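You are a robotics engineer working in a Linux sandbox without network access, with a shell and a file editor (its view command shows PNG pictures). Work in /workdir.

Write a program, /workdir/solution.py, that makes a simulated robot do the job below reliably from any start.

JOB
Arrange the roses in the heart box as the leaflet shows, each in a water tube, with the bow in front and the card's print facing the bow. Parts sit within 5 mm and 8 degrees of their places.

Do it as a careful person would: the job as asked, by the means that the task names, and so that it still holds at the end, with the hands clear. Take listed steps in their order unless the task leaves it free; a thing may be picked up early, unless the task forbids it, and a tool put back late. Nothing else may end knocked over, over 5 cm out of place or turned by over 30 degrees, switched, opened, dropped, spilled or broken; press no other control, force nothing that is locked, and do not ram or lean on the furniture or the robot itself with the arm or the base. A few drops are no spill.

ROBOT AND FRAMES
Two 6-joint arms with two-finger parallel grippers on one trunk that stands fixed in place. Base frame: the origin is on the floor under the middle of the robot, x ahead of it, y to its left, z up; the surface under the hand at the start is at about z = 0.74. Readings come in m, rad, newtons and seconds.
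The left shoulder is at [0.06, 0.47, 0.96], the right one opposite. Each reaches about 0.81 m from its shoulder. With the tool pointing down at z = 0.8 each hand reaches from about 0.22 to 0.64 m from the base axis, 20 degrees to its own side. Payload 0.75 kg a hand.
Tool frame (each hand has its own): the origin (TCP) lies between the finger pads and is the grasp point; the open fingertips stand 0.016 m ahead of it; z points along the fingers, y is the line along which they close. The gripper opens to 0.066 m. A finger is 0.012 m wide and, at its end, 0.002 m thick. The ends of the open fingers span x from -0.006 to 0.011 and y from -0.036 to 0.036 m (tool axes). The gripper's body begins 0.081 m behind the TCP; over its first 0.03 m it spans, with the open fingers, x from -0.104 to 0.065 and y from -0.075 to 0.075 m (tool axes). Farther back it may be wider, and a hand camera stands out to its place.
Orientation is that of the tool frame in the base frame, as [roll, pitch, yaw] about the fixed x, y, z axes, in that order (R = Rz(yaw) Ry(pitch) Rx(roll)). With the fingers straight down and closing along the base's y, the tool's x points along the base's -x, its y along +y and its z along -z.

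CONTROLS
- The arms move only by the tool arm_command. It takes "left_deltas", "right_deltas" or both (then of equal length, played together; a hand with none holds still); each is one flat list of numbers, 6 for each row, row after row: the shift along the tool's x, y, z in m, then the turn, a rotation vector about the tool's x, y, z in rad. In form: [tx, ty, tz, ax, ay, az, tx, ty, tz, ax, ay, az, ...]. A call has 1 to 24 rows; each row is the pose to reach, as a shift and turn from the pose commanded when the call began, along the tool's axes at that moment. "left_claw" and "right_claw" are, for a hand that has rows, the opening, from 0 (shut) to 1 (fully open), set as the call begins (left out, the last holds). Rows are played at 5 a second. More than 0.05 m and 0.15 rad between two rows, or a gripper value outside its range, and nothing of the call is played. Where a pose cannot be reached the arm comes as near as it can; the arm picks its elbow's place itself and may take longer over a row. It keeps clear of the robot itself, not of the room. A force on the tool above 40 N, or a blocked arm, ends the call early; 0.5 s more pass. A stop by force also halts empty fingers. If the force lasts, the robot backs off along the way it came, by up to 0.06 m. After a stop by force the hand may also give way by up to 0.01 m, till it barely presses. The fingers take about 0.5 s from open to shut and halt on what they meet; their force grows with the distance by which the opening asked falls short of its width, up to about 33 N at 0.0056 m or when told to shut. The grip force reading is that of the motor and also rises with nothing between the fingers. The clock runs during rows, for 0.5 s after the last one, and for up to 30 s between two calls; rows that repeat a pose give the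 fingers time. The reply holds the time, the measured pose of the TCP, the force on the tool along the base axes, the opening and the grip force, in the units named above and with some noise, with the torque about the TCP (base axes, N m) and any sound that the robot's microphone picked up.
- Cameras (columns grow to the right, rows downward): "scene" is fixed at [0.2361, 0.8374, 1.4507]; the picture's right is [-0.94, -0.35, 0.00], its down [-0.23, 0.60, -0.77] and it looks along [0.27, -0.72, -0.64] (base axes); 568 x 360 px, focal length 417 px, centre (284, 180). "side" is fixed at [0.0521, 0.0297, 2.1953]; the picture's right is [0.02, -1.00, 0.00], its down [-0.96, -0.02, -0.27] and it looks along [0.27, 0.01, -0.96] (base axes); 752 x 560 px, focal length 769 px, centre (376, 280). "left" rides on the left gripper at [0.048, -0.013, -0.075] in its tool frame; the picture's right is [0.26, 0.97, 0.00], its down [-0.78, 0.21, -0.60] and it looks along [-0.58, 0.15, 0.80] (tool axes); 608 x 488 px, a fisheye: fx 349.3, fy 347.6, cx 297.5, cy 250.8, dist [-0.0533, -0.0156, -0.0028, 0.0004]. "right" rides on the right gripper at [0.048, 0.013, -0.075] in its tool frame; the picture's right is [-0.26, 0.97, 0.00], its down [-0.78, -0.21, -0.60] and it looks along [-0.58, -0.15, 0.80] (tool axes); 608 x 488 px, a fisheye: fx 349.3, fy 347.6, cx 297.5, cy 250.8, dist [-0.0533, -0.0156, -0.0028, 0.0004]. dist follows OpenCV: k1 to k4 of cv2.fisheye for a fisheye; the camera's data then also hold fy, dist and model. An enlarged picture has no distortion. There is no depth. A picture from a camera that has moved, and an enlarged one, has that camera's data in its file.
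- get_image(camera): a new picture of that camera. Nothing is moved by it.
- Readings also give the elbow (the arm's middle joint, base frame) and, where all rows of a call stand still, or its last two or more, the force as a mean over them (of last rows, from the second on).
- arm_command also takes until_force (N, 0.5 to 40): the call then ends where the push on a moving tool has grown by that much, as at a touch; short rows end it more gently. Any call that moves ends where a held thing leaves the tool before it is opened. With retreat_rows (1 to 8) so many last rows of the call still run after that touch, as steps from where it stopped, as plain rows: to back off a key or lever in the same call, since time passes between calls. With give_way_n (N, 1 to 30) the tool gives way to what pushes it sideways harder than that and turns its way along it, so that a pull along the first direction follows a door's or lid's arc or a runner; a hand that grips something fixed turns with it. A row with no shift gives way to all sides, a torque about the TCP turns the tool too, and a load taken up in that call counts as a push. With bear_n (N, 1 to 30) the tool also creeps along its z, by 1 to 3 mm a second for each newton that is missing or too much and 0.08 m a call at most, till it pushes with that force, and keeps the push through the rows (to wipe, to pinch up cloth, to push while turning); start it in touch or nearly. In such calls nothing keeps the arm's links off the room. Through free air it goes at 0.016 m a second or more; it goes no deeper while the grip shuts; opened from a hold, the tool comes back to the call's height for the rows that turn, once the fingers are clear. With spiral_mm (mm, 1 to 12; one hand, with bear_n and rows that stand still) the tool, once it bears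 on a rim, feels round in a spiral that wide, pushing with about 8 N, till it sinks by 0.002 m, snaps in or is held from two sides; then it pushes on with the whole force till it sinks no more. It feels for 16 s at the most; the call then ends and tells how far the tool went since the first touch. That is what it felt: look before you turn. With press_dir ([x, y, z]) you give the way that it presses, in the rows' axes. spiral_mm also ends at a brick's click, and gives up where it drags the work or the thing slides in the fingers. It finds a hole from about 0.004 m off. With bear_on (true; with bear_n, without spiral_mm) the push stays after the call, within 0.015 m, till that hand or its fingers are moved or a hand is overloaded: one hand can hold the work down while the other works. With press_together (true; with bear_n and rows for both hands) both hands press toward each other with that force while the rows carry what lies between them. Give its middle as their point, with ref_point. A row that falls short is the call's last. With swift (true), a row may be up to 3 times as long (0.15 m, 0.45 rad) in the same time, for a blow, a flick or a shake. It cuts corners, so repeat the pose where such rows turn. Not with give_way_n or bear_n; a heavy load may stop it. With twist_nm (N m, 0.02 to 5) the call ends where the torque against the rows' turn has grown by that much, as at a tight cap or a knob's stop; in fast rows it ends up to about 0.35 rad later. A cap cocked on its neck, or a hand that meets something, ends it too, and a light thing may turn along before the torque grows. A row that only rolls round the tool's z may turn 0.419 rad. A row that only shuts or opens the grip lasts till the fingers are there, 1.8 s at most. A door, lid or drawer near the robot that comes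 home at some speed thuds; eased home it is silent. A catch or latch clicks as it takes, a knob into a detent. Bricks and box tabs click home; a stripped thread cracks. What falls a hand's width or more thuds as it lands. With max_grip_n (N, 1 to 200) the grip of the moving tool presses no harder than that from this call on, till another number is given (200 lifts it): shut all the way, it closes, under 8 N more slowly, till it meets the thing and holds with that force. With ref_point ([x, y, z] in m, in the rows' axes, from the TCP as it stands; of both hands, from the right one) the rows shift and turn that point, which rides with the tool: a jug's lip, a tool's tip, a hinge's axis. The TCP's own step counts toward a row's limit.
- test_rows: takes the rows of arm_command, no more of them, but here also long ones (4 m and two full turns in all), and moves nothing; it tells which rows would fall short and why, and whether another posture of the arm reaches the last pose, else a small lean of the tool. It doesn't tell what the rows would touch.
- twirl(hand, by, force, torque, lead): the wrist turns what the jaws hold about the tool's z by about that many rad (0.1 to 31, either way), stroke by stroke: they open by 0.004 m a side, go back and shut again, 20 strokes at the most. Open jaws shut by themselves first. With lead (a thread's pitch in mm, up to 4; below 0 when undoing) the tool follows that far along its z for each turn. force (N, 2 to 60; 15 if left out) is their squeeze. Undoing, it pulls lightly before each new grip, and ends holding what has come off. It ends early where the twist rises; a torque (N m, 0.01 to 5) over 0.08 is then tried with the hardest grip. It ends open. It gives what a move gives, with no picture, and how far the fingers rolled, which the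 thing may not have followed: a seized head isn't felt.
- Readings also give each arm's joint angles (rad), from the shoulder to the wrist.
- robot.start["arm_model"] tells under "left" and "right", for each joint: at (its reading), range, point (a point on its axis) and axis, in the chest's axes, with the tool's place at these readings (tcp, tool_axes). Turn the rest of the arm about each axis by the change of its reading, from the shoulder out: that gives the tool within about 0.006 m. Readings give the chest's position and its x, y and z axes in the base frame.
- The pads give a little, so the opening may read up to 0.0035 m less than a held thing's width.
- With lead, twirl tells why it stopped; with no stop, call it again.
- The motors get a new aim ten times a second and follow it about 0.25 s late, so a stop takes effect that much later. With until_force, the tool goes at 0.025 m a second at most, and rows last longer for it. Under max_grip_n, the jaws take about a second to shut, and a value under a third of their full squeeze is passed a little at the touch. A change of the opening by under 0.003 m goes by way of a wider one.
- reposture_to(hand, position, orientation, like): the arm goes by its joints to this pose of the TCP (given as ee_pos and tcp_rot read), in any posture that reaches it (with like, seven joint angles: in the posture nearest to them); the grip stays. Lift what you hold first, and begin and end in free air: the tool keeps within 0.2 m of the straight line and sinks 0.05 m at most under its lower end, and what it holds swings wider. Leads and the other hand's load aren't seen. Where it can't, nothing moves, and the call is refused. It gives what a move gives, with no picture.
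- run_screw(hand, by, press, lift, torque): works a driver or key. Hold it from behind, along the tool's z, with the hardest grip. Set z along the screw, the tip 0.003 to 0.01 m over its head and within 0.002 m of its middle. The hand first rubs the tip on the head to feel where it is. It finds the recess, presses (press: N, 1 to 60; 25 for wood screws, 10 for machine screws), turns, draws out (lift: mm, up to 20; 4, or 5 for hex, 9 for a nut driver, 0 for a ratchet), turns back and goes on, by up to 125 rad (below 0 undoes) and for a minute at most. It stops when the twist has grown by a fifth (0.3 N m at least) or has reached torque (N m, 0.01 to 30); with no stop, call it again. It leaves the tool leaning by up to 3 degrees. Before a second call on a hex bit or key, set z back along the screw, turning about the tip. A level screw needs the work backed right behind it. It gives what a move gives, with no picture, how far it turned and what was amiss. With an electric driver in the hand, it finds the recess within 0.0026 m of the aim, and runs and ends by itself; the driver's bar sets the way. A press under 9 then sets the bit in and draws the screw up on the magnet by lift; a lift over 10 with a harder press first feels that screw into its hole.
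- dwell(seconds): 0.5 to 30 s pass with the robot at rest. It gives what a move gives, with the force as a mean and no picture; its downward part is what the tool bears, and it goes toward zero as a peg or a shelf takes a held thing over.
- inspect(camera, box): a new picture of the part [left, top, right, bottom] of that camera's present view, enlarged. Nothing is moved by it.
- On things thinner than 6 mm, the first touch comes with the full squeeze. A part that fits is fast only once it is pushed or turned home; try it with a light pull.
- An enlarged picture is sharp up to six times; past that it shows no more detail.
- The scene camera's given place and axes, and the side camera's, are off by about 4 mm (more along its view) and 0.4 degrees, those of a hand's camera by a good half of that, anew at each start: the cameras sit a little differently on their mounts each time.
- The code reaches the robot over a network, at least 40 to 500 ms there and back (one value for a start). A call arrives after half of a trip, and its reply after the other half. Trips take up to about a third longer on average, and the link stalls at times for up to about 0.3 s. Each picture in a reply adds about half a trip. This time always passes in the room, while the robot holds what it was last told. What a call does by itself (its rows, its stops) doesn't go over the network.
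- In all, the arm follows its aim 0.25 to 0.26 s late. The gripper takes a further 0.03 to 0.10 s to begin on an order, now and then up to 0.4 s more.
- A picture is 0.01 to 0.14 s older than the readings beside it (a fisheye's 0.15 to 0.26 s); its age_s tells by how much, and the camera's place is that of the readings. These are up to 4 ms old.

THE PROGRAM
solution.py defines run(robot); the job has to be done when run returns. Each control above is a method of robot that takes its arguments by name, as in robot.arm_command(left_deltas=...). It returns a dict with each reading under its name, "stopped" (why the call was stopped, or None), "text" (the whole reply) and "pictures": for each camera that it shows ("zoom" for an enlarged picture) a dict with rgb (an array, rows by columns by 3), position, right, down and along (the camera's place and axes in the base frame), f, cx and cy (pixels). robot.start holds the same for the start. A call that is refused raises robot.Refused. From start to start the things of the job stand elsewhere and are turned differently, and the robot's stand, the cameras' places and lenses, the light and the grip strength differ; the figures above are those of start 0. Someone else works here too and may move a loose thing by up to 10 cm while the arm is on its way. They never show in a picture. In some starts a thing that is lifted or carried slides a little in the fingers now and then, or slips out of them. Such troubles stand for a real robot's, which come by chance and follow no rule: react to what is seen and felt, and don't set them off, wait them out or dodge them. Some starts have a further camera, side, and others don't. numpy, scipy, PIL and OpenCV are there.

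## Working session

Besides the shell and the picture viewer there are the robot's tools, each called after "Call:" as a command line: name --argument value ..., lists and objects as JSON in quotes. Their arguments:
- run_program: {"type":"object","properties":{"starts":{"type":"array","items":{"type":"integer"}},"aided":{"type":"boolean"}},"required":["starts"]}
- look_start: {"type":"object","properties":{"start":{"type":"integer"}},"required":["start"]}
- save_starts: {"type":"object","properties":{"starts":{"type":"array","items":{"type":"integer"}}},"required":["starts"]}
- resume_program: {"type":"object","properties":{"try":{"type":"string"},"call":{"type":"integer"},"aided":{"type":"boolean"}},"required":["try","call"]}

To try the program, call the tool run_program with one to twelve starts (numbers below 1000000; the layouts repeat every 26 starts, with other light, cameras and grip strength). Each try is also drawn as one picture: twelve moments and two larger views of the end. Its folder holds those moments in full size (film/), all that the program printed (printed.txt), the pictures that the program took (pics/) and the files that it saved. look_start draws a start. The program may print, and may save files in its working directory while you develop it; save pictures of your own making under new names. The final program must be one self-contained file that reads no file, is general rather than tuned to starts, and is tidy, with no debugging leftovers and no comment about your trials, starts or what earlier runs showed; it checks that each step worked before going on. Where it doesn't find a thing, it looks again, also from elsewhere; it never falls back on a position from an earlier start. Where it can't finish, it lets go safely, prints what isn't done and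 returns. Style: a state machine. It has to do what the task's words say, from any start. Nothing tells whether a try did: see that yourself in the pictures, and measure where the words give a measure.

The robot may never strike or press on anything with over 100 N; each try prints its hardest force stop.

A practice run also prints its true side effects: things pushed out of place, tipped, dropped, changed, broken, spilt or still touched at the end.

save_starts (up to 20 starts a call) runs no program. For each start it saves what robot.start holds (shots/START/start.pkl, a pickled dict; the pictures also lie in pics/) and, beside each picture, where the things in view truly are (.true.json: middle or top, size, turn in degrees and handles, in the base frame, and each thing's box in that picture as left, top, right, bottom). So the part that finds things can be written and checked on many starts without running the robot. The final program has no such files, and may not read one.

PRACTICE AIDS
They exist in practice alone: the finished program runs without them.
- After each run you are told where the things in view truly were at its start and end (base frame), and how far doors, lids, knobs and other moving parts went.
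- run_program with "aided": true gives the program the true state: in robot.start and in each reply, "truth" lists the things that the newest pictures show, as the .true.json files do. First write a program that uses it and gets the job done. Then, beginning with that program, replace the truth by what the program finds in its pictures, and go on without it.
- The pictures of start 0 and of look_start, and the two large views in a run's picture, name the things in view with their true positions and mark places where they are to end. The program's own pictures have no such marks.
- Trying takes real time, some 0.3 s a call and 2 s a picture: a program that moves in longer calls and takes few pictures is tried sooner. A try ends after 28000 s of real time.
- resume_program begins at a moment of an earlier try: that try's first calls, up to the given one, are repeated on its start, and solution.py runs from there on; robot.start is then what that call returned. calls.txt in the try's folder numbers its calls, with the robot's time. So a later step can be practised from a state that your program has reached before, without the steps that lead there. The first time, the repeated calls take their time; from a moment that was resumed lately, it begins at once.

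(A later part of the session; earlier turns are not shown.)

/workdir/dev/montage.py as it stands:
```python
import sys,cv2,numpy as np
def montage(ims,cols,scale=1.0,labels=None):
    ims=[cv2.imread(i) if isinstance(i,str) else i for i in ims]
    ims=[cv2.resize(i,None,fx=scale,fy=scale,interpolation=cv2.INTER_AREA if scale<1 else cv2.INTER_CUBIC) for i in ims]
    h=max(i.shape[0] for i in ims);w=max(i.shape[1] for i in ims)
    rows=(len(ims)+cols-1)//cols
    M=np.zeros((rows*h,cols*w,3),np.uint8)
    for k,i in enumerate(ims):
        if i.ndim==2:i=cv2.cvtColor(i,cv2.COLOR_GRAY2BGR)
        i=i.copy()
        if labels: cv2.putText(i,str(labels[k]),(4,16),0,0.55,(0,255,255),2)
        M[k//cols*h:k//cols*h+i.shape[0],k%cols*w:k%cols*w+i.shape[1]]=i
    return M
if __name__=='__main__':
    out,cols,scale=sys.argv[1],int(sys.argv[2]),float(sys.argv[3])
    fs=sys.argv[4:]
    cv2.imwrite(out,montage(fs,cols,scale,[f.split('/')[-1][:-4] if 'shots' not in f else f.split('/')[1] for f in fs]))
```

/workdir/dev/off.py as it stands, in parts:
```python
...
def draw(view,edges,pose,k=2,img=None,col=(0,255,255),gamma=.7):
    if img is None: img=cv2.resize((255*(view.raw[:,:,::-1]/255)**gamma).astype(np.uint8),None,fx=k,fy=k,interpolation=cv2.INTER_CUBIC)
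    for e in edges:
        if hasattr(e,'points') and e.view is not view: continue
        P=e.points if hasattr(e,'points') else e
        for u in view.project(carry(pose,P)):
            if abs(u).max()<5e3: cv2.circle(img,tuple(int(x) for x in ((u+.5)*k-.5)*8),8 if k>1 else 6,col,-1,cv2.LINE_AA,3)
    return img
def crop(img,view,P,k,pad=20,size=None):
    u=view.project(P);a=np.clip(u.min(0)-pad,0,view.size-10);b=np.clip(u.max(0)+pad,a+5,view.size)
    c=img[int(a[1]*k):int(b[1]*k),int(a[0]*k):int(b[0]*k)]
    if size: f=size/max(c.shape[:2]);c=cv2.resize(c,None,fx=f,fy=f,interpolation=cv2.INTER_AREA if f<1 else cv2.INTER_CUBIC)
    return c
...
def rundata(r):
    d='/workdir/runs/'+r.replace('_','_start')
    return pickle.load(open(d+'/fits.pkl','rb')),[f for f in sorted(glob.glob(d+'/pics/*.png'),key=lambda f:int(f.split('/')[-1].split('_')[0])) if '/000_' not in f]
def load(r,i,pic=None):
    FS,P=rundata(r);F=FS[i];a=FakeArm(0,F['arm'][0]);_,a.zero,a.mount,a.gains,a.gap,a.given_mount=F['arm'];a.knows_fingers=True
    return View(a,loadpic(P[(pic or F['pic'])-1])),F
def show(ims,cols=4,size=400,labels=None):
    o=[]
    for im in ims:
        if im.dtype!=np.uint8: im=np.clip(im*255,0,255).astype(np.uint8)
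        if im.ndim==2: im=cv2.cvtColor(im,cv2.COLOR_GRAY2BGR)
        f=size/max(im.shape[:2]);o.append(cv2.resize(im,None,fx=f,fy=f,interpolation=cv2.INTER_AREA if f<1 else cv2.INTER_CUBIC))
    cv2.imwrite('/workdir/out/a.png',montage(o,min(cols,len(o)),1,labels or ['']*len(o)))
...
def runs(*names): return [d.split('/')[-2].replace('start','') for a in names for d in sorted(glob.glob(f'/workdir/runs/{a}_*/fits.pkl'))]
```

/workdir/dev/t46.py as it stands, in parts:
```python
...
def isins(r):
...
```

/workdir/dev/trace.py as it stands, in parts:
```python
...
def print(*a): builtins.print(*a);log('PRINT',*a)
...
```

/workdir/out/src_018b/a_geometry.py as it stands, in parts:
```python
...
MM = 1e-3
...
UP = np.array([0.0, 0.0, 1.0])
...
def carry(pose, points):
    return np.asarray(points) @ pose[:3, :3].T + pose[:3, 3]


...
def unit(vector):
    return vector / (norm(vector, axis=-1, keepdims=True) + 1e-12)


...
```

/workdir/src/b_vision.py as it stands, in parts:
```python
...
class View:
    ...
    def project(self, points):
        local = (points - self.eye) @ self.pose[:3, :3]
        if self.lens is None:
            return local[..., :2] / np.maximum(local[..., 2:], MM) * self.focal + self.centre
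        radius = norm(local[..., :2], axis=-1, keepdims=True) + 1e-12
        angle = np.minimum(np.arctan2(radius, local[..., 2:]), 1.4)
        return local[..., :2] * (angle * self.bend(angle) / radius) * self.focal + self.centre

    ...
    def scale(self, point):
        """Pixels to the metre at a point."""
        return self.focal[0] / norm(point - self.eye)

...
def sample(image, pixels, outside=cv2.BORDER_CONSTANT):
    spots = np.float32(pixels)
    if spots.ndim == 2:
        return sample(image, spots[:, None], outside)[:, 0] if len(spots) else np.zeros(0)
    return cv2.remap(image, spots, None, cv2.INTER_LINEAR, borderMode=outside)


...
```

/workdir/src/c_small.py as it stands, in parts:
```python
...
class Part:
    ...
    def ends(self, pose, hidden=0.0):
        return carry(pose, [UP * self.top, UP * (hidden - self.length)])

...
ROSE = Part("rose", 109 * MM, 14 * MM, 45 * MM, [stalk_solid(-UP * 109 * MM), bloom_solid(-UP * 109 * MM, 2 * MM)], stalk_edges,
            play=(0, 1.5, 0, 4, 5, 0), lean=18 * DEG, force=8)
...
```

```bash
cd /workdir; sed -n 270,520p src/f_job.py; cat dev/off.py dev/trace.py dev/h1.py
```

```text
        def cost(corner, goal):
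            tight = min(room(place) for place in np.vstack([np.linspace(start, corner, 12)[1:], np.linspace(corner, goal, 6)[1:]]))
            beyond = norm(goal[:2] + [0.035, -0.02] - shoulder[:2]) - 0.555
            return norm((goal - start)[:2]) + 20 * max(beyond, 0) + 100 * max(15 * MM - tight, 0) + 5 * max(30 * MM - room(goal), 0)

        ways = [(np.r_[start[0] - first, start[1] + side - near / 2, 0], np.r_[start[0] - near, start[1] + side, 0])
                for side in np.arange(0.04, 0.45, 0.02) for near in np.arange(0, 0.13, 0.015) for first in (0, near / 2)]
        return [flat(*place) for place in min(ways, key=lambda way: cost(*way))]

    def check_insert(self):
        box = self.find_box()
        view = self.left.view_of(carry(box, (-0.02, 0, 0.04)), 0.2)
        fit = best_fit(lambda pose: socket_edges(view, pose), around(raised(box, BOX_FLOOR), 5 * MM), LOOSE / 2)
        if fit.support < 0.7 or fit.pose[2, 3] > TABLE + BOX_FLOOR + 5 * MM or fit.pose[2, 2] < np.cos(3 * DEG):
            raise Trouble("the insert does not lie flat in the box")
        self.at["box"] = level(fit.pose)
        return self.advance()

    def take_tube(self):
        left = self.use(self.left)
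        if not self.stock:
            raise Trouble("no tube is left in the rack")
        tube = left.facing(carry(self.at["tube rack"], self.stock.pop(0) + UP * TUBE.length))
        tube = spun(tube, left.easiest_turn(TUBE, tube, TUBE.grasp(), range(-90, 91, 15))[1])
        left.approach(TUBE, tube, TUBE.grasp())
        left.take(TUBE, left.examine(TUBE, tube, 20 * MM), TUBE.grasp(), 26 * MM)
        return self.set_part

    def set_part(self):
        left, step, box = self.use(self.left), self.step, self.at["box"]
        left.travel(left.hover(box @ step.place, step.seat))
        if self.box_has_moved():
            raise Trouble("the box has been moved")
        mouth = left.seat(box @ step.place, step.seat, [carry(box, solid) for solid in self.load()])
        self.at["box"] = mouth @ inv(step.place)
        return self.check_part

    def check_part(self):
        if not self.seated():
            raise Trouble(f"{self.step.name} is not in its place")
        return self.advance()

    def seated(self):
        """Whether the step's part, which the left hand is just above, sits in its place; one that stands proud is pushed home."""
        left, step = self.left, self.step
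        part, depth, home = step.part, step.seat.depth, self.at["box"] @ step.home
        if part is ROSE:
            return shows_rose(left.look(ROSE.ends(home, depth), 40 * MM), home, step.colour, depth)
        if part is CARD:
            return self.centred(home)
        if part is BOW:
            left.grip(left.SPAN)
        for _ in range(2):
            misfit = left.misfit(part, home, depth)
            if misfit is None or misfit[2, 3] < 8 * MM:
                return misfit is not None
            left.press(part, home, misfit[2, 3])
            left.approach(part, raised(home, 20 * MM), part.grasp())
        return False

    def centred(self, home):
        """Whether the card is seen in the middle of the clip, with its print to the front; it is shifted there if need be."""
        left = self.left
        for _ in range(4):
            seen = card_in_clip(left.view_of(home[:3, 3], 0.18, heading(home[:, 1]) - left.bearing(home[:3, 3]), 20 * DEG, 65 * MM), home)
            if seen is None:
                return False
            misfit = inv(seen[0]) @ seen[1]
            if norm(misfit[:3, 3]) < 2.8 * MM and abs(misfit[0, 2]) < 4.5 * DEG:
                return True
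            grasp = left.easiest_grasp(CARD, [home], [0], (15, 25))
            left.approach(CARD, seen[1], grasp)
            card = left.examine(CARD, seen[1], SLOT.depth)
            left.take(CARD, card, grasp, 2 * MM)
            left.settle(raised(card @ inv(misfit), MM) @ inv(left.hold), 0.8 * MM)
            left.let_go(CARD.opening, UP * 35 * MM)
        return False

    def take_pick(self):
        left, part = self.use(self.left), self.step.part
        pick = self.find(left, "pick block") @ PICKS[part]
        left.approach(part, pick, part.grasp())
        left.take(part, left.examine(part, pick, 28 * MM), part.grasp(), 36 * MM)
        return self.set_part

    def take_rose(self):
        """Takes the nearest rose of the step's colour; holes that the first picture hides get a look of their own."""
        right, colour = self.use(self.right), self.step.colour
        roses = [right.facing(head) for head in carry(self.find(right, "rose rack"), ROSE_HOLES + UP * ROSE.length)]
        roses = [(rose, tints(self.view, carry(rose, patch(12 * MM, 7 * MM)))) for rose in roses]
        roses = [(rose, shares) for rose, shares in roses if not shares or max(shares.values()) > 0.3]
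        for rose, shares in sorted(roses, key=lambda seen: (seen[1][colour] < 0.55, norm(seen[0][:3, 3] - right.shoulder))):
            if shares and shares[colour] < 0.2:
                continue
            self.roses = [other for other, _ in roses if other is not rose]
            grasp = self.use(right).easiest_grasp(ROSE, [rose, raised(rose, 20 * MM)], (0, -25, 25), range(18, 50, 4))
            right.approach(ROSE, rose, grasp)
            if shows_rose(right.look(ROSE.ends(rose, 40 * MM), 40 * MM), rose, colour, 40 * MM):
                right.take(ROSE, rose, grasp, 46 * MM)
                return self.pass_rose
        raise Trouble(f"no {colour} rose is to be seen")

    def plan_relay(self, giver):
        """The hole and diagonal of the tube rack that suit both hands best, and the giving hand's turn about the rose."""
        plans = []
        for hole, diagonal in product(TUBE_HOLES, (-135, -45, 45, 135)):
            mouth = self.at["tube rack"] @ flat(*hole[:2], diagonal * DEG, TUBE_RACK[2])
            rose = leaning(mouth)
            taking = self.left.easiest_turn(ROSE, rose, ROSE.grasp(), range(-90, 91, 30))[0] + 5 * max(DECK_FRONT + 0.1 - rose[0, 3], 0)
            if not plans or taking < min(plan[0] for plan in plans):
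                giving, turn = giver.easiest_turn(ROSE, rose, inv(giver.hold), range(-180, 180, 30))
                plans.append((giving + taking, mouth, turn))
        return min(plans, key=lambda plan: plan[0])[1:]

    def pass_rose(self):
        """Leans the rose in a hole of the emptied tube rack, which both hands reach."""
        giver = self.use(self.right if self.right.part else self.left)
        if not giver.sees_tip:
            self.show(giver)
            self.find(giver, "tube rack")
        mouth, turn = self.plan_relay(giver)
        slant = spun(frame((2 * MM, 0, 0), (0, LEAN, 0)), turn)
        giver.travel(giver.hover(mouth @ slant, RACK_HOLE))
        mouth = giver.enter(mouth, RACK_HOLE, slant=slant)
        rose = spun(leaning(mouth), turn)
        giver.bring(rose, speed=0.03, free=False)
        self.relay = mouth
        giver.let_go(giver.SPAN, rose[:3, 2] * 40 * MM)
        return self.take_over_rose

    def take_over_rose(self):
        left, mouth = self.use(self.left), self.relay
        rose = leaning(mouth)
        solids = [carry(rose, solid) for solid in ROSE.body]
        sides = [rose @ tool_pose(-UP * 50 * MM, turn * DEG, tilt * DEG) @ left.standoff(0.2) for turn in (-90, -55, 55, 90) for tilt in (15, 25)]
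        left.travel(min(sides, key=left.strain), **left.opening(left.SPAN))
        view = left.look(ROSE.ends(rose), 40 * MM)
        mouth = find_mouth(view, mouth, RACK_HOLE, solids)
        lean = None if mouth is None else find_lean(view, mouth)
        if lean is None:
            raise Trouble("the rose does not stand where it was put")
        _, turn = left.easiest_turn(ROSE, leaning(mouth, lean), ROSE.grasp(), range(-90, 91, 15))
        left.approach(ROSE, spun(leaning(mouth, lean), turn), ROSE.grasp())
        closer = find_mouth(left.look([mouth[:3, 3]], 30 * MM), mouth, RACK_HOLE, solids)
        left.take(ROSE, spun(leaning(mouth if closer is None else closer, lean), turn), ROSE.grasp(), 32 * MM)
        self.relay = None
        return self.set_part

    def find_card(self):
        """Notes the card's pose, with its print on the side of -y."""
        right = self.use(self.right)
        card = raised(self.find(right, "card block"), CARD_MIDDLE)
        right.travel(right.vantage(card[:3, 3], 0.18, heading(card[:, 1]) - right.bearing(card[:3, 3]), 15 * DEG))
        card = right.examine(CARD, card, 12 * MM)
        self.at["card"] = card if shows_print(right.look(carry(card, CARD_SOLID)), card) else spun(card, np.pi)
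        return self.take_card

    def take_card(self):
        left, card = self.left, self.at["card"]
        poses = [raised(card, 20 * MM), raised(self.at["box"] @ self.step.place, CARD.length + SLOT.hover)]
        grasp = left.easiest_grasp(CARD, poses, [0], range(15, 51, 5))
        if left.strain(poses[0] @ grasp, CARD.opening) > 0.8 and not self.lent:
            return self.lend_stand
        self.use(left).approach(CARD, card, grasp)
        left.take(CARD, left.examine(CARD, card, 12 * MM), grasp, 25 * MM)
        return self.set_part

    def lend_stand(self):
        """Stands the card with its block on the tube rack, where the left hand can take it with the print the right way."""
        places = [self.left.facing(carry(self.at["tube rack"], (0, y * MM, TUBE_RACK[2]))) for y in (-45, 0, 45)]
        place = min(places, key=lambda place: max(norm(place[:3, 3] - hand.shoulder) for hand in (self.left, self.right)))
        home = level(self.at["card"])
        self.carry_stand(home, place)
        self.lent, self.at["card"] = (place, home), raised(place, CARD_MIDDLE)
        return self.take_card

    def carry_stand(self, start, end):
        right = self.use(self.right)
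        grasp = right.easiest_grasp(STAND, [start, end], (0, 180), range(0, 36, 5))
        right.travel(raised(start, 70 * MM) @ grasp, **right.opening(STAND.opening))
        right.take(STAND, start, grasp, 10 * MM)
        right.bring(at_height(start, TABLE + 55 * MM), at_height(end, TABLE + 55 * MM), raised(end, 10 * MM), speed=0.1)
        right.bring(raised(end, -MM), speed=0.02, free=False)
        right.let_go(STAND.opening, UP * 70 * MM)

    def review(self):
        if self.lent:
            self.carry_stand(*self.lent)
            self.lent = None
        left = self.use(self.left)
        self.find_box()
        left.look([carry(self.at["box"], UP * 0.12)], 0.13)
        left.park()

    def recover(self):
        """Finds out where the step's part and its place now are, and goes on from there."""
        left, right = self.left, self.right
        left.withdraw()
        right.withdraw()
        if right.part is STAND:
            right.put_back()
        if "tube rack" not in self.at or not self.steps:
            return self.survey if self.steps else self.review
        step = self.step
        if step.part is INSERT:
            return self.lay_insert if left.part else self.take_insert
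        if right.part:
            self.find(self.use(right), "tube rack")
            return self.pass_rose
        self.find_box()
        if left.part:
            return self.set_part
        if self.relay is not None:
            before = self.at["tube rack"]
            self.relay = self.find(left, "tube rack") @ inv(before) @ self.relay
            return self.take_over_rose
        left.approach(step.part, raised(self.at["box"] @ step.place, step.part.length - step.seat.release), step.part.grasp())
        if self.seated():
            return self.advance()
        if step.part is TUBE:
            rack = self.find(left, "tube rack")
            self.stock = [hole for hole in TUBE_HOLES
                          if sample(self.view.green, self.view.project(carry(rack, circle(6 * MM, 73 * MM) + hole))).mean() > 0.5]
        return step.take

    def give_up(self):
        for hand in (self.left, self.right):
            try:
                hand.withdraw()
                if hand.part:
                    self.use(hand).put_back()
                hand.park()
            except (Trouble, self.robot.Refused) as trouble:
                print(f"The {hand.name} hand is not clear: {trouble}")
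        print(f"Stopped, since {self.trouble}. Not done: {', '.join(step.name for step in self.steps) or 'the last look'}.")


def run(robot):
    Job(robot).run()
import json,glob,pickle,sys,os
sys.path.insert(0,'/workdir/dev')
from montage import montage
for _f in sorted(glob.glob('/workdir/src/*.py')): exec(compile(open(_f).read(),_f,'exec'))
np.set_printoptions(suppress=True,linewidth=170,precision=2)
def loadpic(f):
    d=json.load(open(f[:-4]+'.json'));d['rgb']=cv2.imread(f)[:,:,::-1].copy();return d
def readpose(r,h): return frame(r[h+'_ee_pos'],Rotation.from_euler('xyz',r[h+'_tcp_rot']).as_rotvec())
import types
def FakeArm(start,name):
    a=Arm(types.SimpleNamespace(start=pickle.load(open(f'/workdir/shots/{start%26}/start.pkl','rb'))),name);a.gap=.066;return a
def draw(view,edges,pose,k=2,img=None,col=(0,255,255),gamma=.7):
    if img is None: img=cv2.resize((255*(view.raw[:,:,::-1]/255)**gamma).astype(np.uint8),None,fx=k,fy=k,interpolation=cv2.INTER_CUBIC)
    for e in edges:
        if hasattr(e,'points') and e.view is not view: continue
        P=e.points if hasattr(e,'points') else e
        for u in view.project(carry(pose,P)):
            if abs(u).max()<5e3: cv2.circle(img,tuple(int(x) for x in ((u+.5)*k-.5)*8),8 if k>1 else 6,col,-1,cv2.LINE_AA,3)
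    return img
def crop(img,view,P,k,pad=20,size=None):
    u=view.project(P);a=np.clip(u.min(0)-pad,0,view.size-10);b=np.clip(u.max(0)+pad,a+5,view.size)
    c=img[int(a[1]*k):int(b[1]*k),int(a[0]*k):int(b[0]*k)]
    if size: f=size/max(c.shape[:2]);c=cv2.resize(c,None,fx=f,fy=f,interpolation=cv2.INTER_AREA if f<1 else cv2.INTER_CUBIC)
    return c
def vv(T): return twist(T)*np.r_[[1e3]*3,[1/DEG]*3]
def dataset(start,run='008'):
    d=f'/workdir/runs/{run}_start{start}';tags=json.load(open(d+'/tags.json'));fs=[f for f in sorted(glob.glob(d+'/pics/*.png')) if '/000_' not in f]
    return [(t,f.split('_')[-1][:-4],f) for t,f in zip(tags,fs)],json.load(open(d+'/truth.json'))
S8=(0,2,8,10,11,12,16,19)
def calarm(s,n):
    a=FakeArm(s,n);a.zero,a.mount,a.gains=pickle.load(open('/workdir/out/cal2.pkl','rb'))[s][n];a.knows_fingers=True;return a
def truthposes(tr):
    tu=np.array([t['centre'] for t in tr if 'water' in t['name']]);K=(tu[3]+tu[4])/2
    H=lambda t:flat(*t['centre'][:2],(t['yaw']+90)*DEG)@frame((.0365,0,0))
    return dict(tubes=flat(*K[:2],heading(tu[3]-tu[0])+np.pi/2),box=H(tr[0]),insert=H(tr[1]))
def ls(build,x0,reach,n=3):
    x=np.array(x0,float)
    for it in range(n):
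        ms=[]
        for e,pose in build(x):
            u=e.view.project(carry(pose,e.points));keep=np.all((u>3)&(u<e.view.size-4),1)&(sample(e.view.clear,u)>.9)
            e2,f,w=match_edges(e,pose,reach/(it+1),True);ms.append((keep,e2.normals,f,w))
        r=least_squares(lambda y:np.concatenate([np.sum((e.view.project(carry(p,e.points[k]))-f)*N,1)*w for (e,p),(k,N,f,w) in zip(build(y),ms)]+[(y-x0)*.1]),x,loss='cauchy',f_scale=.5,max_nfev=12);x=r.x
    return x
import functools
@functools.lru_cache(None)
def rundata(r):
    d='/workdir/runs/'+r.replace('_','_start')
    return pickle.load(open(d+'/fits.pkl','rb')),[f for f in sorted(glob.glob(d+'/pics/*.png'),key=lambda f:int(f.split('/')[-1].split('_')[0])) if '/000_' not in f]
def load(r,i,pic=None):
    FS,P=rundata(r);F=FS[i];a=FakeArm(0,F['arm'][0]);_,a.zero,a.mount,a.gains,a.gap,a.given_mount=F['arm'];a.knows_fingers=True
    return View(a,loadpic(P[(pic or F['pic'])-1])),F
def show(ims,cols=4,size=400,labels=None):
    o=[]
    for im in ims:
        if im.dtype!=np.uint8: im=np.clip(im*255,0,255).astype(np.uint8)
        if im.ndim==2: im=cv2.cvtColor(im,cv2.COLOR_GRAY2BGR)
        f=size/max(im.shape[:2]);o.append(cv2.resize(im,None,fx=f,fy=f,interpolation=cv2.INTER_AREA if f<1 else cv2.INTER_CUBIC))
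    cv2.imwrite('/workdir/out/a.png',montage(o,min(cols,len(o)),1,labels or ['']*len(o)))
def rectify(v,pose,ys,zs,k=5,grid=10):
    Y,Z=np.meshgrid(np.arange(ys[1],ys[0],-1/k),np.arange(zs[1],zs[0],-1/k));im=sample(v.raw,v.project(carry(pose,np.dstack([0*Y,Y,Z])*MM)))[:,:,::-1].copy()
    for y in range(-200,200,grid):
        for z in range(-200,200,grid): cv2.circle(im,(int((ys[1]-y)*k),int((zs[1]-z)*k)),2 if y and z%50 else 3,(255,0,255),-1)
    return im
def loadcal(r,i,pic=None):
    "with the run's final calibration"
    v,F=load(r,i,pic);A=[G['arm'] for G in rundata(r)[0] if G['arm'][0]==F['arm'][0]][-1];v.arm.zero=A[1];return v.again(),F
def runs(*names): return [d.split('/')[-2].replace('start','') for a in names for d in sorted(glob.glob(f'/workdir/runs/{a}_*/fits.pkl'))]

# ---- dev instrumentation (appended for practice runs only)
import builtins,json,traceback,pickle,sys,time
np.set_printoptions(suppress=True,linewidth=200,precision=1)
_f=open('log.txt','w');_S=dict(t=0,pic=0,truth=None,call=0);_FITS=[]
def log(*a): builtins.print(*a,file=_f,flush=True)
def print(*a): builtins.print(*a);log('PRINT',*a)
def vv(T): return twist(T)*np.r_[[1e3]*3,[1/DEG]*3]
def err(a,T): return np.r_[(a.pose-T)[:3,3]*1e3,twist(a.pose@inv(T))[3:]/DEG].round(1)
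class _Robot:
    def __init__(s,r): s.r=r;s.start=r.start;s.Refused=r.Refused;s.seen={}
    def __getattr__(s,k):
        def f(**kw):
            o=getattr(s.r,k)(**kw);_S['t']=o.get('time',_S['t']);_S['call']+=1
            for p in (o.get('pictures') or {}).values(): _S['pic']+=1;p['n']=_S['pic']
            if o.get('stopped'): log('  STOPPED call',_S['call'],o['stopped'][:120])
            for l in o.get('text','').split('\n'):
                if k in('arm_command','reposture_to') and l.strip() and not l.startswith(('left_','right_','time','chest')) and 'joints allow' not in l: log('  TEXT',_S['t'],l[:200])
            if o.get('truth'): _S['truth']=o['truth']
            return o
        return f
_fit=fit_shape
def fit_shape(shape,guess,*a,**k):
    F=_fit(shape,guess,*a,**k);E=shape(F.pose);v=E[0].view;fr=sys._getframe(1)
    while fr.f_code.co_name.startswith('<'): fr=fr.f_back
    who=fr.f_code.co_name
    if who in('learn_camera','best_fit') or (who=='recognise' and F.support<.45): return F
    return _rec(F,E,guess,who+' '+str(fr.f_locals.get('name','')))
def _rec(F,E,guess,who):
    v=E[0].view
    _FITS.append(dict(who=who,pic=v.picture.get('n'),px=np.vstack([v.project(carry(F.pose,e.points)) for e in E if e.view is v]).astype('f4'),support=F.support,guess=guess,pose=F.pose,arm=(v.arm.name,v.arm.zero,v.arm.mount,v.arm.gains,v.gap,v.arm.given_mount),state=_S.get('state')))
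    log('    fit#%d'%(len(_FITS)-1),who,'sup %.2f n %d'%(F.support,F.count),vv(inv(guess)@F.pose));return F
if 'best_fit' in globals():
    _best=best_fit
    def best_fit(shape,guesses,*a,**k):
        guesses=list(guesses);F=_best(shape,guesses,*a,**k);return _rec(F,shape(F.pose),guesses[0],sys._getframe(1).f_code.co_name)
_bc=shows_rose
def shows_rose(view,P,col,hid):
    c=_bc(view,P,col,hid)
    _rec(Fit(P,tints(view,carry(P,patch(.018,.007)))[col],100*sum(tints(view,carry(P,patch(.007,hid-ROSE.length))).values()),0),[Edges(view,0,circle(.025,.005),0)],P,'bloom %s'%col)
    return c
def _wrap(cls,name,after):
    f=getattr(cls,name)
    def g(s,*a,**k):
        r=f(s,*a,**k);after(s,r,*a,**k);return r
    g.__name__=name;setattr(cls,name,g)
_wrap(Arm,'move',lambda s,r,*T,**k:(k.get('free',True) is False or norm(err(s,T[-1])[:3])>4) and log('    move',s.name,sys._getframe(3).f_code.co_name,err(s,T[-1]),'gap %.1f'%(s.gap*1e3)))
_wrap(Arm,'settle',lambda s,r,T,*a,**k:log('    settle',err(s,T)))
_wrap(Arm,'grip',lambda s,r,g,*a,**k:g==0 and log('    grip %.1f'%(s.gap*1e3)))
_wrap(Hand,'is_in',lambda s,r,*a:r or log('    NOT IN'))
_J=[]
_wrap(Arm,'play',lambda s,r,P,**k:_J.append((s.name,_S['t'],np.array([s.joints(p) for p in P[-3:]]),s.joints(s.read),getattr(getattr(s,'part',0),'name',None),sys._getframe(2).f_locals.get('free'),r)))
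_lj=learn_joints
def learn_joints(arms,S):
    m=_lj(arms,S);log('  zero',[a.zero/DEG for a in arms],'rms',np.sqrt((m**2).mean(0)),len(S));return m
import io
_ST={}
class _P(pickle.Pickler):
    def persistent_id(s,o):
        if isinstance(o,_Robot): return 'robot'
        if isinstance(o,View): return 'view'
        if isinstance(o,Step): return 'step:'+o.name
        if isinstance(o,np.ndarray) and o.shape==(488,608,3): return 'rgb'
        if isinstance(o,(Part,type,type(log))):
            for k,v in globals().items():
                if v is o: return k
def _dump(o):
    b=io.BytesIO();_P(b).dump({k:(('hand',vars(v)) if isinstance(v,Hand) else v) for k,v in vars(o).items()});return b.getvalue()
_init=Job.__init__
def _restore(job,robot,b):
    global Hand
    H=Hand;Hand=lambda *a:None;_init(job,robot);Hand=H;steps={s.name:s for s in job.steps}
    class U(pickle.Unpickler):
        def persistent_load(s,k): return robot if k=='robot' else None if k=='view' else steps[k[5:]] if k[:5]=='step:' else np.zeros((488,608,3),'u1') if k=='rgb' else globals()[k]
    for k,v in U(io.BytesIO(b)).load().items():
        if type(v) is tuple and v and type(v[0]) is str and v[0]=='hand': h=Hand.__new__(Hand);vars(h).update(v[1]);v=h
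        setattr(job,k,v)
    job.glimpse=job.right.look()
def _state(name):
    f=getattr(Job,name)
    def g(s):
        _S['state']=name;log('STATE',name,s.steps[0].name if s.steps else '','t=%.0f'%_S['t'],'call',_S['call'],'cpu %.0f'%time.process_time(),'MB',__import__('resource').getrusage(0).ru_maxrss>>10)
        _ST[_S['call']]=name,_dump(s);pickle.dump(_ST,open('states.pkl','wb'))
        try: r=f(s)
        except Trouble as t: log('  TROUBLE',t);raise
        finally: pickle.dump(_FITS,open('fits.pkl','wb'));pickle.dump(_J,open('joints.pkl','wb'))
        return HOOK(s,name,r)
    g.__name__=name;setattr(Job,name,g)
def HOOK(job,name,r): return r
for _n in list(vars(Job)):
    if _n in('survey','find_card','give_up') or _n.split('_')[0] in('take','set','lend','check','recover','lay','pass','rescue','review'): _state(_n)
def truthlog(robot,*w,cam='scene'):
    for t in robot.get_image(camera=cam).get('truth') or []:
        if any(k in t['name'] for k in w): log('  TRUTH',t['name'],t['centre'],t['yaw'],t['tilt'],t['foot_top_z'])
_run=run
def run(robot):
    try: _run(_Robot(robot));log('END t=%.0f'%_S['t'])
    except Exception: log('CRASH',traceback.format_exc()[-700:])
    pickle.dump(_FITS,open('fits.pkl','wb'))
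_bch=box_change
def box_change(*a):
    c=_bch(*a);log('    change %.3f pic %d'%(c,_S['pic']));return c
_wrap(Job,'plan_relay',lambda s,r,g:log('    relay',vv(inv(s.at['tube rack'])@r[0]),round(r[1]/DEG),vv(g.hold)))
_T=[]
def _tlog(reply):
    for t in reply.get('truth') or []:
        if not any(o['name']==t['name'] and norm(np.subtract(o['centre'],t['centre']))<.003 for o in _T):
            _T.append(t);log('  TRUTH',t['name'],t['centre'],t['yaw'],t['tilt'],t['foot_top_z'])
def HOOK(job,name,r):
    if name in('survey','take_insert','check_insert','check_part','pass_rose','recover','review'):
        if not _T: _T.extend(job.robot.start.get('truth') or [])
        if not _T: return r
        if name=='check_part' and job.done[-1].part not in(TUBE,ROSE): _tlog(job.robot.inspect(camera='left',box=[270,70,350,150]))
        else: _tlog(job.robot.get_image(camera='side' if 'side' in job.robot.start['pictures'] else 'scene'))
    return r
```

```bash
cd /workdir; cat dev/fits.py dev/t33.py dev/t47.py dev/tr.sh dev/lg.sh dev/ed.py; ls runs | tail -30 | tr '\n' ' '; df -h /workdir | tail -1; free -m
```

```text
"""python3 dev/fits.py RUN_startS:i,j,k ... [-s size] [-c cols] [-w]   -> out/a.png"""
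import os;os.system("rm -f /workdir/out/a.png")
import sys,glob,pickle,cv2,numpy as np
sys.path.insert(0,'/workdir/dev')
from montage import montage
def pics(d): return [f for f in sorted(glob.glob(d+'/pics/*.png'),key=lambda f:int(f.split('/')[-1].split('_')[0])) if '/000_' not in f]
def tile(d,F,size,whole=False):
    im=cv2.imread(pics(d)[F['pic']-1]);im=(255*(im/255)**.75).astype(np.uint8);u=F['px'];H,W=im.shape[:2];ins=u[((u>0)&(u<[W,H])).all(1)]
    if whole or len(ins)<2: c=np.array([W,H])/2;r=W/2
    else: c=(ins.min(0)+ins.max(0))/2;r=max(np.ptp(ins,axis=0).max()*.6,90)
    k=size/2/r;im=cv2.warpAffine(im,np.float32([[k,0,size/2-k*c[0]],[0,k,size/2-k*c[1]]]),(size,size),flags=cv2.INTER_CUBIC)
    for p in (ins-c)*k+size/2: cv2.circle(im,tuple(int(x*8) for x in p),7,(255,0,255),-1,cv2.LINE_AA,3)
    return im
if __name__=='__main__':
    a=sys.argv[1:];opt=lambda k,d:int(a[a.index(k)+1]) if k in a else d;ims=[];L=[]
    for x in a:
        if ':' not in x: continue
        r,idx=x.split(':');d='/workdir/runs/'+r.replace('_','_start');FS=pickle.load(open(d+'/fits.pkl','rb'))
        for part in idx.split(','):
            rng=range(int(part.split('..')[0]),int(part.split('..')[1])+1) if '..' in part else [int(part)]
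            for i in rng: ims.append(tile(d,FS[i],opt('-s',380),'-w' in a));L.append('%s #%d %s %.2f'%(r.split('_')[1],i,FS[i]['who'][:9],FS[i]['support']))
    cv2.imwrite('/workdir/out/a.png',montage(ims,min(opt('-c',4),len(ims)),1,L))
exec(open('/workdir/dev/off.py').read())
ims=[];L=[];R={};C=[];T=[]
for d in sorted(sum((glob.glob(f'runs/{a}_*/fits.pkl') for a in sys.argv[1:]),[])):
    r=d.split('/')[1].replace('start','');FS,_=rundata(r)
    for i,F in enumerate(FS[:-1]):
        if F['who']=='fit_held' and (FS[i+1]['who'] in('sight','find_mouth') and FS[i+1]['pic']==F['pic'] or FS[i+1]['state']=='recover' and F['support']<.5) and F['arm'][4]>.035:
            if F['state']=='pass_rose' and i%3: continue
            v,F=load(r,i);g=[F['guess']@frame(turn=(b*DEG,a*DEG,0)) for b in (0,-4,4,-8,8,-12,12,-16,16) for a in sorted(range(-30,31,3),key=abs)]
            f=best_fit(lambda p:ROSE.pointed_edges(v,p,0),g,slack(*ROSE.play));R.setdefault(F['state'],[]).append(round(float(f.support),2))
            F["state"]=="set_part" and T.append(vv(inv(F["guess"])@f.pose)[3])
            c=sample(v.rgb,v.project(carry(f.pose,np.outer(np.arange(-105,-80),UP*MM)))).mean(0);C.append(np.r_[c/c.sum(),c.sum()])
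            ims.append((f.support,crop(draw(v,ROSE.edges(v,f.pose,0),f.pose,1,col=(255,0,255)),v,ROSE.ends(f.pose)[1:],1,190),crop(2*v.leafy+.3,v,ROSE.ends(f.pose)[1:],1,190),'%s %d %.2f'%(r[4:],i,f.support)))
for k,x in R.items(): print(k,len(x),np.percentile(x,[0,5,25,50,75]));print(np.round(T))
print(np.percentile(C,[2,10,50,90,98],axis=0)*[100,100,100,1]);ims.sort(key=lambda x:x[0]);ims=ims[:9]
show([x[1] for x in ims]+[x[2] for x in ims],9,170,[x[3] for x in ims]*2)
src=open('/workdir/dev/t46.py').read();exec(src[:src.index('if __name__')])
R={}
def stalk_end(view, rose, th):
    pixels = np.linspace(*view.project(carry(rose, np.outer([30 * MM - ROSE.length, -60 * MM - ROSE.length], UP))), 150)
    return pixels[np.argmax(np.cumsum(sample(view.leafy, pixels) - th))]
for r in runs(*sys.argv[1:]):
    for i,m,part,rack,bad in isins(r):
        if part is not ROSE: continue
        v,F=load(r,i);c=rundata(r)[0][m]['pose'][:3,3];o=[]
        d=unit(np.diff(v.project(ROSE.ends(F['pose'])),axis=0)[0])
        for th in(.1,.15,.2):
            e=(stalk_end(v,F['pose'],th)-v.project(c))/v.scale(c)*1e3;o+=[e@d]
        o.append(e@(d[::-1]*[1,-1]))
        R.setdefault((part.name,rack),[]).append(o)
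        if not 1<o[1]<7 or abs(o[3])>3: print(r,i,part.name,rack,bad,np.round(o,1))
for k,a in R.items():
    a=np.array(a);print(k,len(a));print(np.percentile(a,[0,5,50,95,100],axis=0).round(2))
#!/bin/bash
# tr.sh RUN : troubles per start
for d in /workdir/runs/$1_start*; do echo "== ${d##*start}"; awk '/^STATE/{s=$0; sub(/^STATE /,"",s); sub(/ cpu.*/,"",s)} /TROUBLE|STOPPED|CRASH|PRINT|^END|Error/{print s " |" $0} /TEXT/{print s " |" substr($0,1,110)}' $d/log.txt | sed -E 's/ +/ /g' | cut -c1-190 | head -${2:-14}; done
#!/bin/bash
# lg.sh RUN START [from-pattern] [n]
f=/workdir/runs/$1_start$2/log.txt
if [ -n "$3" ]; then awk -v p="$3" 'f||$0~p{f=1;print}' $f; else cat $f; fi | grep -v "^ *[~^]\|joints allow" | sed -E 's/ +/ /g; s/\[ /[/g; s/ \]/]/g; s/\. / /g; s/\.\]/]/; s/ -?0 -?0 -?0\]/]/' | cut -c1-170 | head -${4:-60}
def sub(p,*pairs):
    p='/workdir/'+p;s=open(p).read()
    for a,b in zip(pairs[::2],pairs[1::2]):
        assert s.count(a)==1,(p,s.count(a),a);s=s.replace(a,b)
    open(p,'w').write(s)
def cut(p,a,b,new):
    "replace from a up to (not including) b"
    p='/workdir/'+p;s=open(p).read();assert s.count(a)==1,(p,s.count(a),a);i=s.index(a);j=s.index(b,i+1) if b else len(s)
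    open(p,'w').write(s[:i]+new+s[j:])
017_start37 017_start42 017_start52 017_start54 017_start59 017_start64 018_start108 018_start109 018_start110 018_start111 018_start113 018_start117 018_start118 018_start119 018_start121 018_start122 018_start124 018_start125 019_start130 019_start131 019_start132 019_start133 019_start138 019_start140 019_start141 019_start142 019_start146 019_start149 019_start152 019_start153 /dev/vda        252G  8.3G   73G  11% /
               total        used        free      shared  buff/cache   available
Mem:            3984         377        3143          13         701        3607
Swap:              0           0           0
```

```bash
cd /workdir; sed -i 's/for th in(.1,.15,.2)/for th in(.17,.22,.27)/' dev/t47.py; (python3 dev/t47.py 019 > out/t47.txt 2>&1 &) ; time python3 dev/t33.py 019; cat out/t47.txt; dev/tr.sh 019
```

```text
set_part 64 [0.69 0.72 0.81 0.9  0.97]
[-1. -2. -0. -0. -1.  0. -0.  1. -0. -1. -0.  0. -0.  0.  1. -1.  0.  0.  0. -0.  0. -0.  1.  1.  0. -2.  0.  1.  1. -0. -0.  1.  1. -3.  1.  1. -0.  1. -1. -2.  1. -1.
 -1.  0.  0. -1.  0. -1. -0. -1.  0. -1. -0. -0.  9.  0.  1.  0. -1. -1. -0. -0. -1. -1.]
pass_rose 26 [0.74 0.77 0.94 1.   1.  ]
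[-1. -2. -0. -0. -1.  0. -0.  1. -0. -1. -0.  0. -0.  0.  1. -1.  0.  0.  0. -0.  0. -0.  1.  1.  0. -2.  0.  1.  1. -0. -0.  1.  1. -3.  1.  1. -0.  1. -1. -2.  1. -1.
 -1.  0.  0. -1.  0. -1. -0. -1.  0. -1. -0. -0.  9.  0.  1.  0. -1. -1. -0. -0. -1. -1.]
[[ 32.51  40.14  20.3  151.54]
 [ 32.78  40.7   22.77 179.66]
 [ 33.81  41.98  24.09 222.44]
 [ 35.37  43.24  25.42 343.02]
 [ 38.67  43.59  25.84 423.62]]
019_131 194 rose False False [20.1 19.8 19.5  1.4]
019_131 220 rose False False [ 4.9  4.6  4.4 -3.2]
019_131 227 rose True False [5.9 5.7 5.4 4.8]
019_138 136 rose True True [ 3.1  1.9 -0.1 -4.1]
019_138 139 rose True True [ 0.8  0.2 -5.1 -6.3]
019_138 161 rose True True [-0.8 -1.4 -6.3 -6.9]
019_138 164 rose True False [ 2.4  1.7 -2.2 -3.5]
019_138 190 rose True False [ 1.6  0.8 -5.4 -4.6]
019_140 157 rose False False [ 7.4  7.1  6.8 -2.4]
019_140 170 rose False False [ 8.   7.7  7.4 -1.7]
019_140 183 rose False False [9.6 9.  8.7 0.1]
019_140 196 rose False False [22.4 22.1 21.8  0.4]
019_140 209 rose False False [ 6.6  6.1  5.5 -3. ]
019_140 222 rose False False [ 7.4  7.4  7.1 -3.3]
019_141 180 rose False False [26.6 25.   8.   2.5]
019_141 206 rose False False [ 7.7  7.4  7.4 -0.3]
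019_149 168 rose False False [ 8.4  8.1  7.8 -1.7]
019_149 220 rose False False [ 8.3  8.   7.7 -0.7]
019_153 138 rose False False [ 7.9  7.7  7.4 -0. ]
019_153 180 rose False False [8.8 8.2 7.9 0.1]
019_153 193 rose False True [21.7 21.4 21.4 -0.5]
019_153 196 rose False False [23.5 23.2 22.9  0.6]
019_153 209 rose False False [33.4  7.3  6.6 -1.1]
019_153 222 rose False False [ 8.1  8.1  7.8 -2.1]
('rose', True) 68
[[-0.78 -1.36 -6.35 -6.9 ]
 [ 1.92  1.31 -1.44 -3.87]
 [ 5.02  4.45  3.78 -0.38]
 [ 6.82  6.53  6.26  2.25]
 [ 7.04  6.9   6.9   4.76]]
('rose', False) 63
[[ 1.95  1.95  1.95 -3.32]
 [ 4.01  3.66  3.42 -2.34]
 [ 6.15  5.74  5.46 -0.29]
 [23.41 21.23 18.4   1.39]
 [33.4  24.99 22.88  2.51]]
== 130
== 131
review t=1415 call 625 |END t=1426
== 132
take_insert the insert t=76 call 55 | TROUBLE the insert is not where it was
== 133
== 138
pass_rose rose 1 (white) t=424 call 260 | TROUBLE the rose does not go in
== 140
set_part rose 2 (pink) t=548 call 312 | TROUBLE the box has been moved
review t=1559 call 656 |END t=1602
== 141
== 142
take_insert the insert t=84 call 55 | TROUBLE the insert left the fingers
take_insert the insert t=115 call 74 | STOPPED call 90 stopped in row 6 (left hand): the held thing left the tool; the commanded pose is now the measured one
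take_insert the insert t=115 call 74 | TEXT 136.9 stopped in row 6 (left hand): the held thing left the tool; the commanded pose is now the measure
take_insert the insert t=115 call 74 | TROUBLE the insert left the fingers
take_over_rose rose 7 (red) t=1155 call 555 | TROUBLE the rose does not stand where it was put
take_over_rose rose 7 (red) t=1184 call 569 | TROUBLE the rose does not stand where it was put
take_over_rose rose 7 (red) t=1204 call 582 | TROUBLE the rose does not stand where it was put
take_over_rose rose 7 (red) t=1226 call 595 | TROUBLE the rose does not stand where it was put
take_over_rose rose 7 (red) t=1246 call 608 | TROUBLE the rose does not stand where it was put
give_up rose 7 (red) t=1337 call 625 |PRINT Stopped, since the rose does not stand where it was put. Not done: rose 7 (red), rose 8 (red), the bow, the card.
give_up rose 7 (red) t=1337 call 625 |END t=1416
== 146
check_part rose 3 (pink) t=571 call 365 | TROUBLE rose 3 (pink) is not in its place
take_rose rose 3 (pink) t=585 call 377 | TROUBLE no pink rose is to be seen
take_rose rose 3 (pink) t=619 call 394 | TROUBLE no pink rose is to be seen
take_rose rose 3 (pink) t=694 call 411 | TROUBLE no pink rose is to be seen
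review t=1494 call 687 |END t=1532
== 149
review t=1356 call 644 |END t=1367
== 152
== 153
set_part rose 2 (pink) t=470 call 312 | TROUBLE the box has been moved
check_part the bow t=1315 call 606 | TROUBLE the bow is not in its place
take_pick the bow t=1333 call 620 | TROUBLE the bow is not where it should be
take_pick the bow t=1360 call 636 | TROUBLE the bow is not where it should be
take_pick the bow t=1387 call 652 | TROUBLE the bow is not where it should be
take_pick the bow t=1414 call 668 | TROUBLE the bow is not where it should be
review t=1519 call 728 |END t=1528
real	1m14.660s
user	1m13.830s
sys	0m0.787s
```

```bash
cd /workdir; cat > dev/t50.py <<'E'
exec(open('/workdir/dev/off.py').read())
ims=[];L=[]
S=[('019_131',194),('019_140',196),('019_141',180),('019_153',193),('019_153',196)]
for r,i in S:
    v,F=load(r,i);ims.append(crop(draw(v,ROSE.edges(v,F['pose'],0),F['pose'],1,col=(255,0,255)),v,ROSE.ends(F['pose'])[1:],1,110));L.append(f'{r} {i}')
for r,i in S:
    v,F=load(r,i);ims.append(crop(2*v.leafy,v,ROSE.ends(F['pose'])[1:],1,110));L.append('')
show(ims,5,300,L)
E
python3 dev/t50.py
```

```text
(no output)
```

View /workdir/out/a.png

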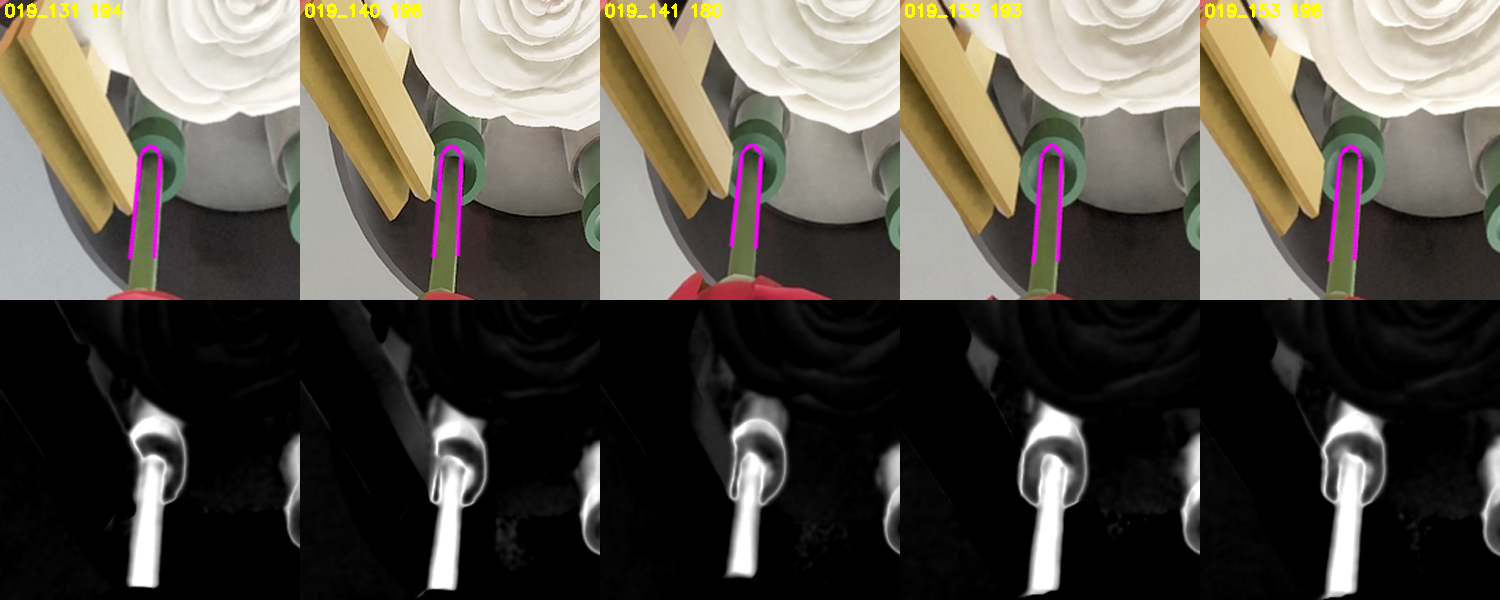

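```bash
cd /workdir; cat > dev/t47.py <<'E'
src=open('/workdir/dev/t46.py').read();exec(src[:src.index('if __name__')])
R={}
def stalk_end(view, rose, th):
    pixels = np.linspace(*view.project(carry(rose, np.outer([30 * MM - ROSE.length, -60 * MM - ROSE.length], UP))), 150)
    leafy = ndimage.median_filter(sample(view.leafy, pixels), 5)
    return pixels[np.argmax(np.r_[leafy[:-1], -1] < th * np.median(leafy[:20]))]
for r in runs(*sys.argv[1:]):
    for i,m,part,rack,bad in isins(r):
        if part is not ROSE: continue
        v,F=load(r,i);c=rundata(r)[0][m]['pose'][:3,3];o=[]
        d=unit(np.diff(v.project(ROSE.ends(F['pose'])),axis=0)[0])
        for th in(.4,.5,.6,.7):
            e=(stalk_end(v,F['pose'],th)-v.project(c))/v.scale(c)*1e3;o+=[e@d]
        o.append(e@(d[::-1]*[1,-1]))
        if not 0<o[2]<8.5 or abs(o[4])>4: print(r,i,part.name,rack,bad,np.round(o,1))
        R.setdefault((part.name,rack),[]).append(o)
for k,a in R.items():
    a=np.array(a);print(k,len(a));print(np.percentile(a,[0,5,50,95,100],axis=0).round(2))
E
(python3 dev/t47.py 018 > out/t47.txt 2>&1 &) ; python3 dev/t47.py 019; sleep 10; cat out/t47.txt
```

```text
019_130 162 rose False False [-10.7 -10.7 -10.7 -10.7   0.6]
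019_131 227 rose True False [5.9 5.7 1.7 0.7 4.8]
019_138 136 rose True True [ 2.7  1.1 -1.8 -9.3 -4.1]
019_138 139 rose True True [ 0.8 -4.3 -5.1 -5.9 -6.3]
019_138 161 rose True True [ -0.8  -5.8  -7.1 -12.7  -6.9]
019_138 164 rose True False [ 2.3  1.6 -2.9 -7.7 -3.5]
019_138 190 rose True False [ 1.4 -4.4 -5.6 -7.7 -4.6]
019_140 183 rose False False [9.6 9.  8.7 8.2 0.1]
('rose', True) 68
[[ -0.78  -5.77  -7.11 -12.68  -6.9 ]
 [  1.73   1.09  -2.52  -7.06  -3.87]
 [  4.99   4.41   3.24   2.23  -0.38]
 [  6.82   6.72   6.26   5.76   2.25]
 [  7.27   7.2    7.     6.9    4.76]]
('rose', False) 63
[[-10.69 -10.69 -10.69 -10.69  -3.32]
 [  3.84   3.57   3.29   2.89  -2.34]
 [  6.05   5.81   5.46   5.26  -0.29]
 [  8.4    8.1    7.8    7.47   1.39]
 [  9.56   9.     8.72   8.15   2.51]]
018_119 185 rose True False [9.7 9.7 8.9 5.6 6.3]
018_121 165 rose True True [-1.2 -1.2 -1.2 -1.2  0.3]
018_124 135 rose False False [30.1 30.1 30.1 30.1 -0.8]
('rose', True) 116
[[-1.19 -1.19 -1.19 -1.19 -2.78]
 [ 3.26  2.67  1.65  0.61 -1.87]
 [ 5.44  4.81  3.9   3.01 -0.05]
 [ 7.98  7.24  6.17  5.37  2.44]
 [ 9.7   9.7   8.87  6.37  6.34]]
('rose', False) 76
[[ 3.62  3.34  0.26 -1.85 -3.83]
 [ 4.21  3.96  3.43  3.15 -2.2 ]
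 [ 5.7   5.44  5.28  5.05  0.08]
 [ 7.5   7.19  6.82  6.54  1.37]
 [30.13 30.13 30.13 30.13  2.72]]
```

```bash
cd /workdir; sed -i "s/^S=.*/S=[('019_130',162),('018_124',135),('019_140',183),('019_138',161),('018_121',165)]/" dev/t50.py; python3 dev/t50.py
```

```text
(no output)
```

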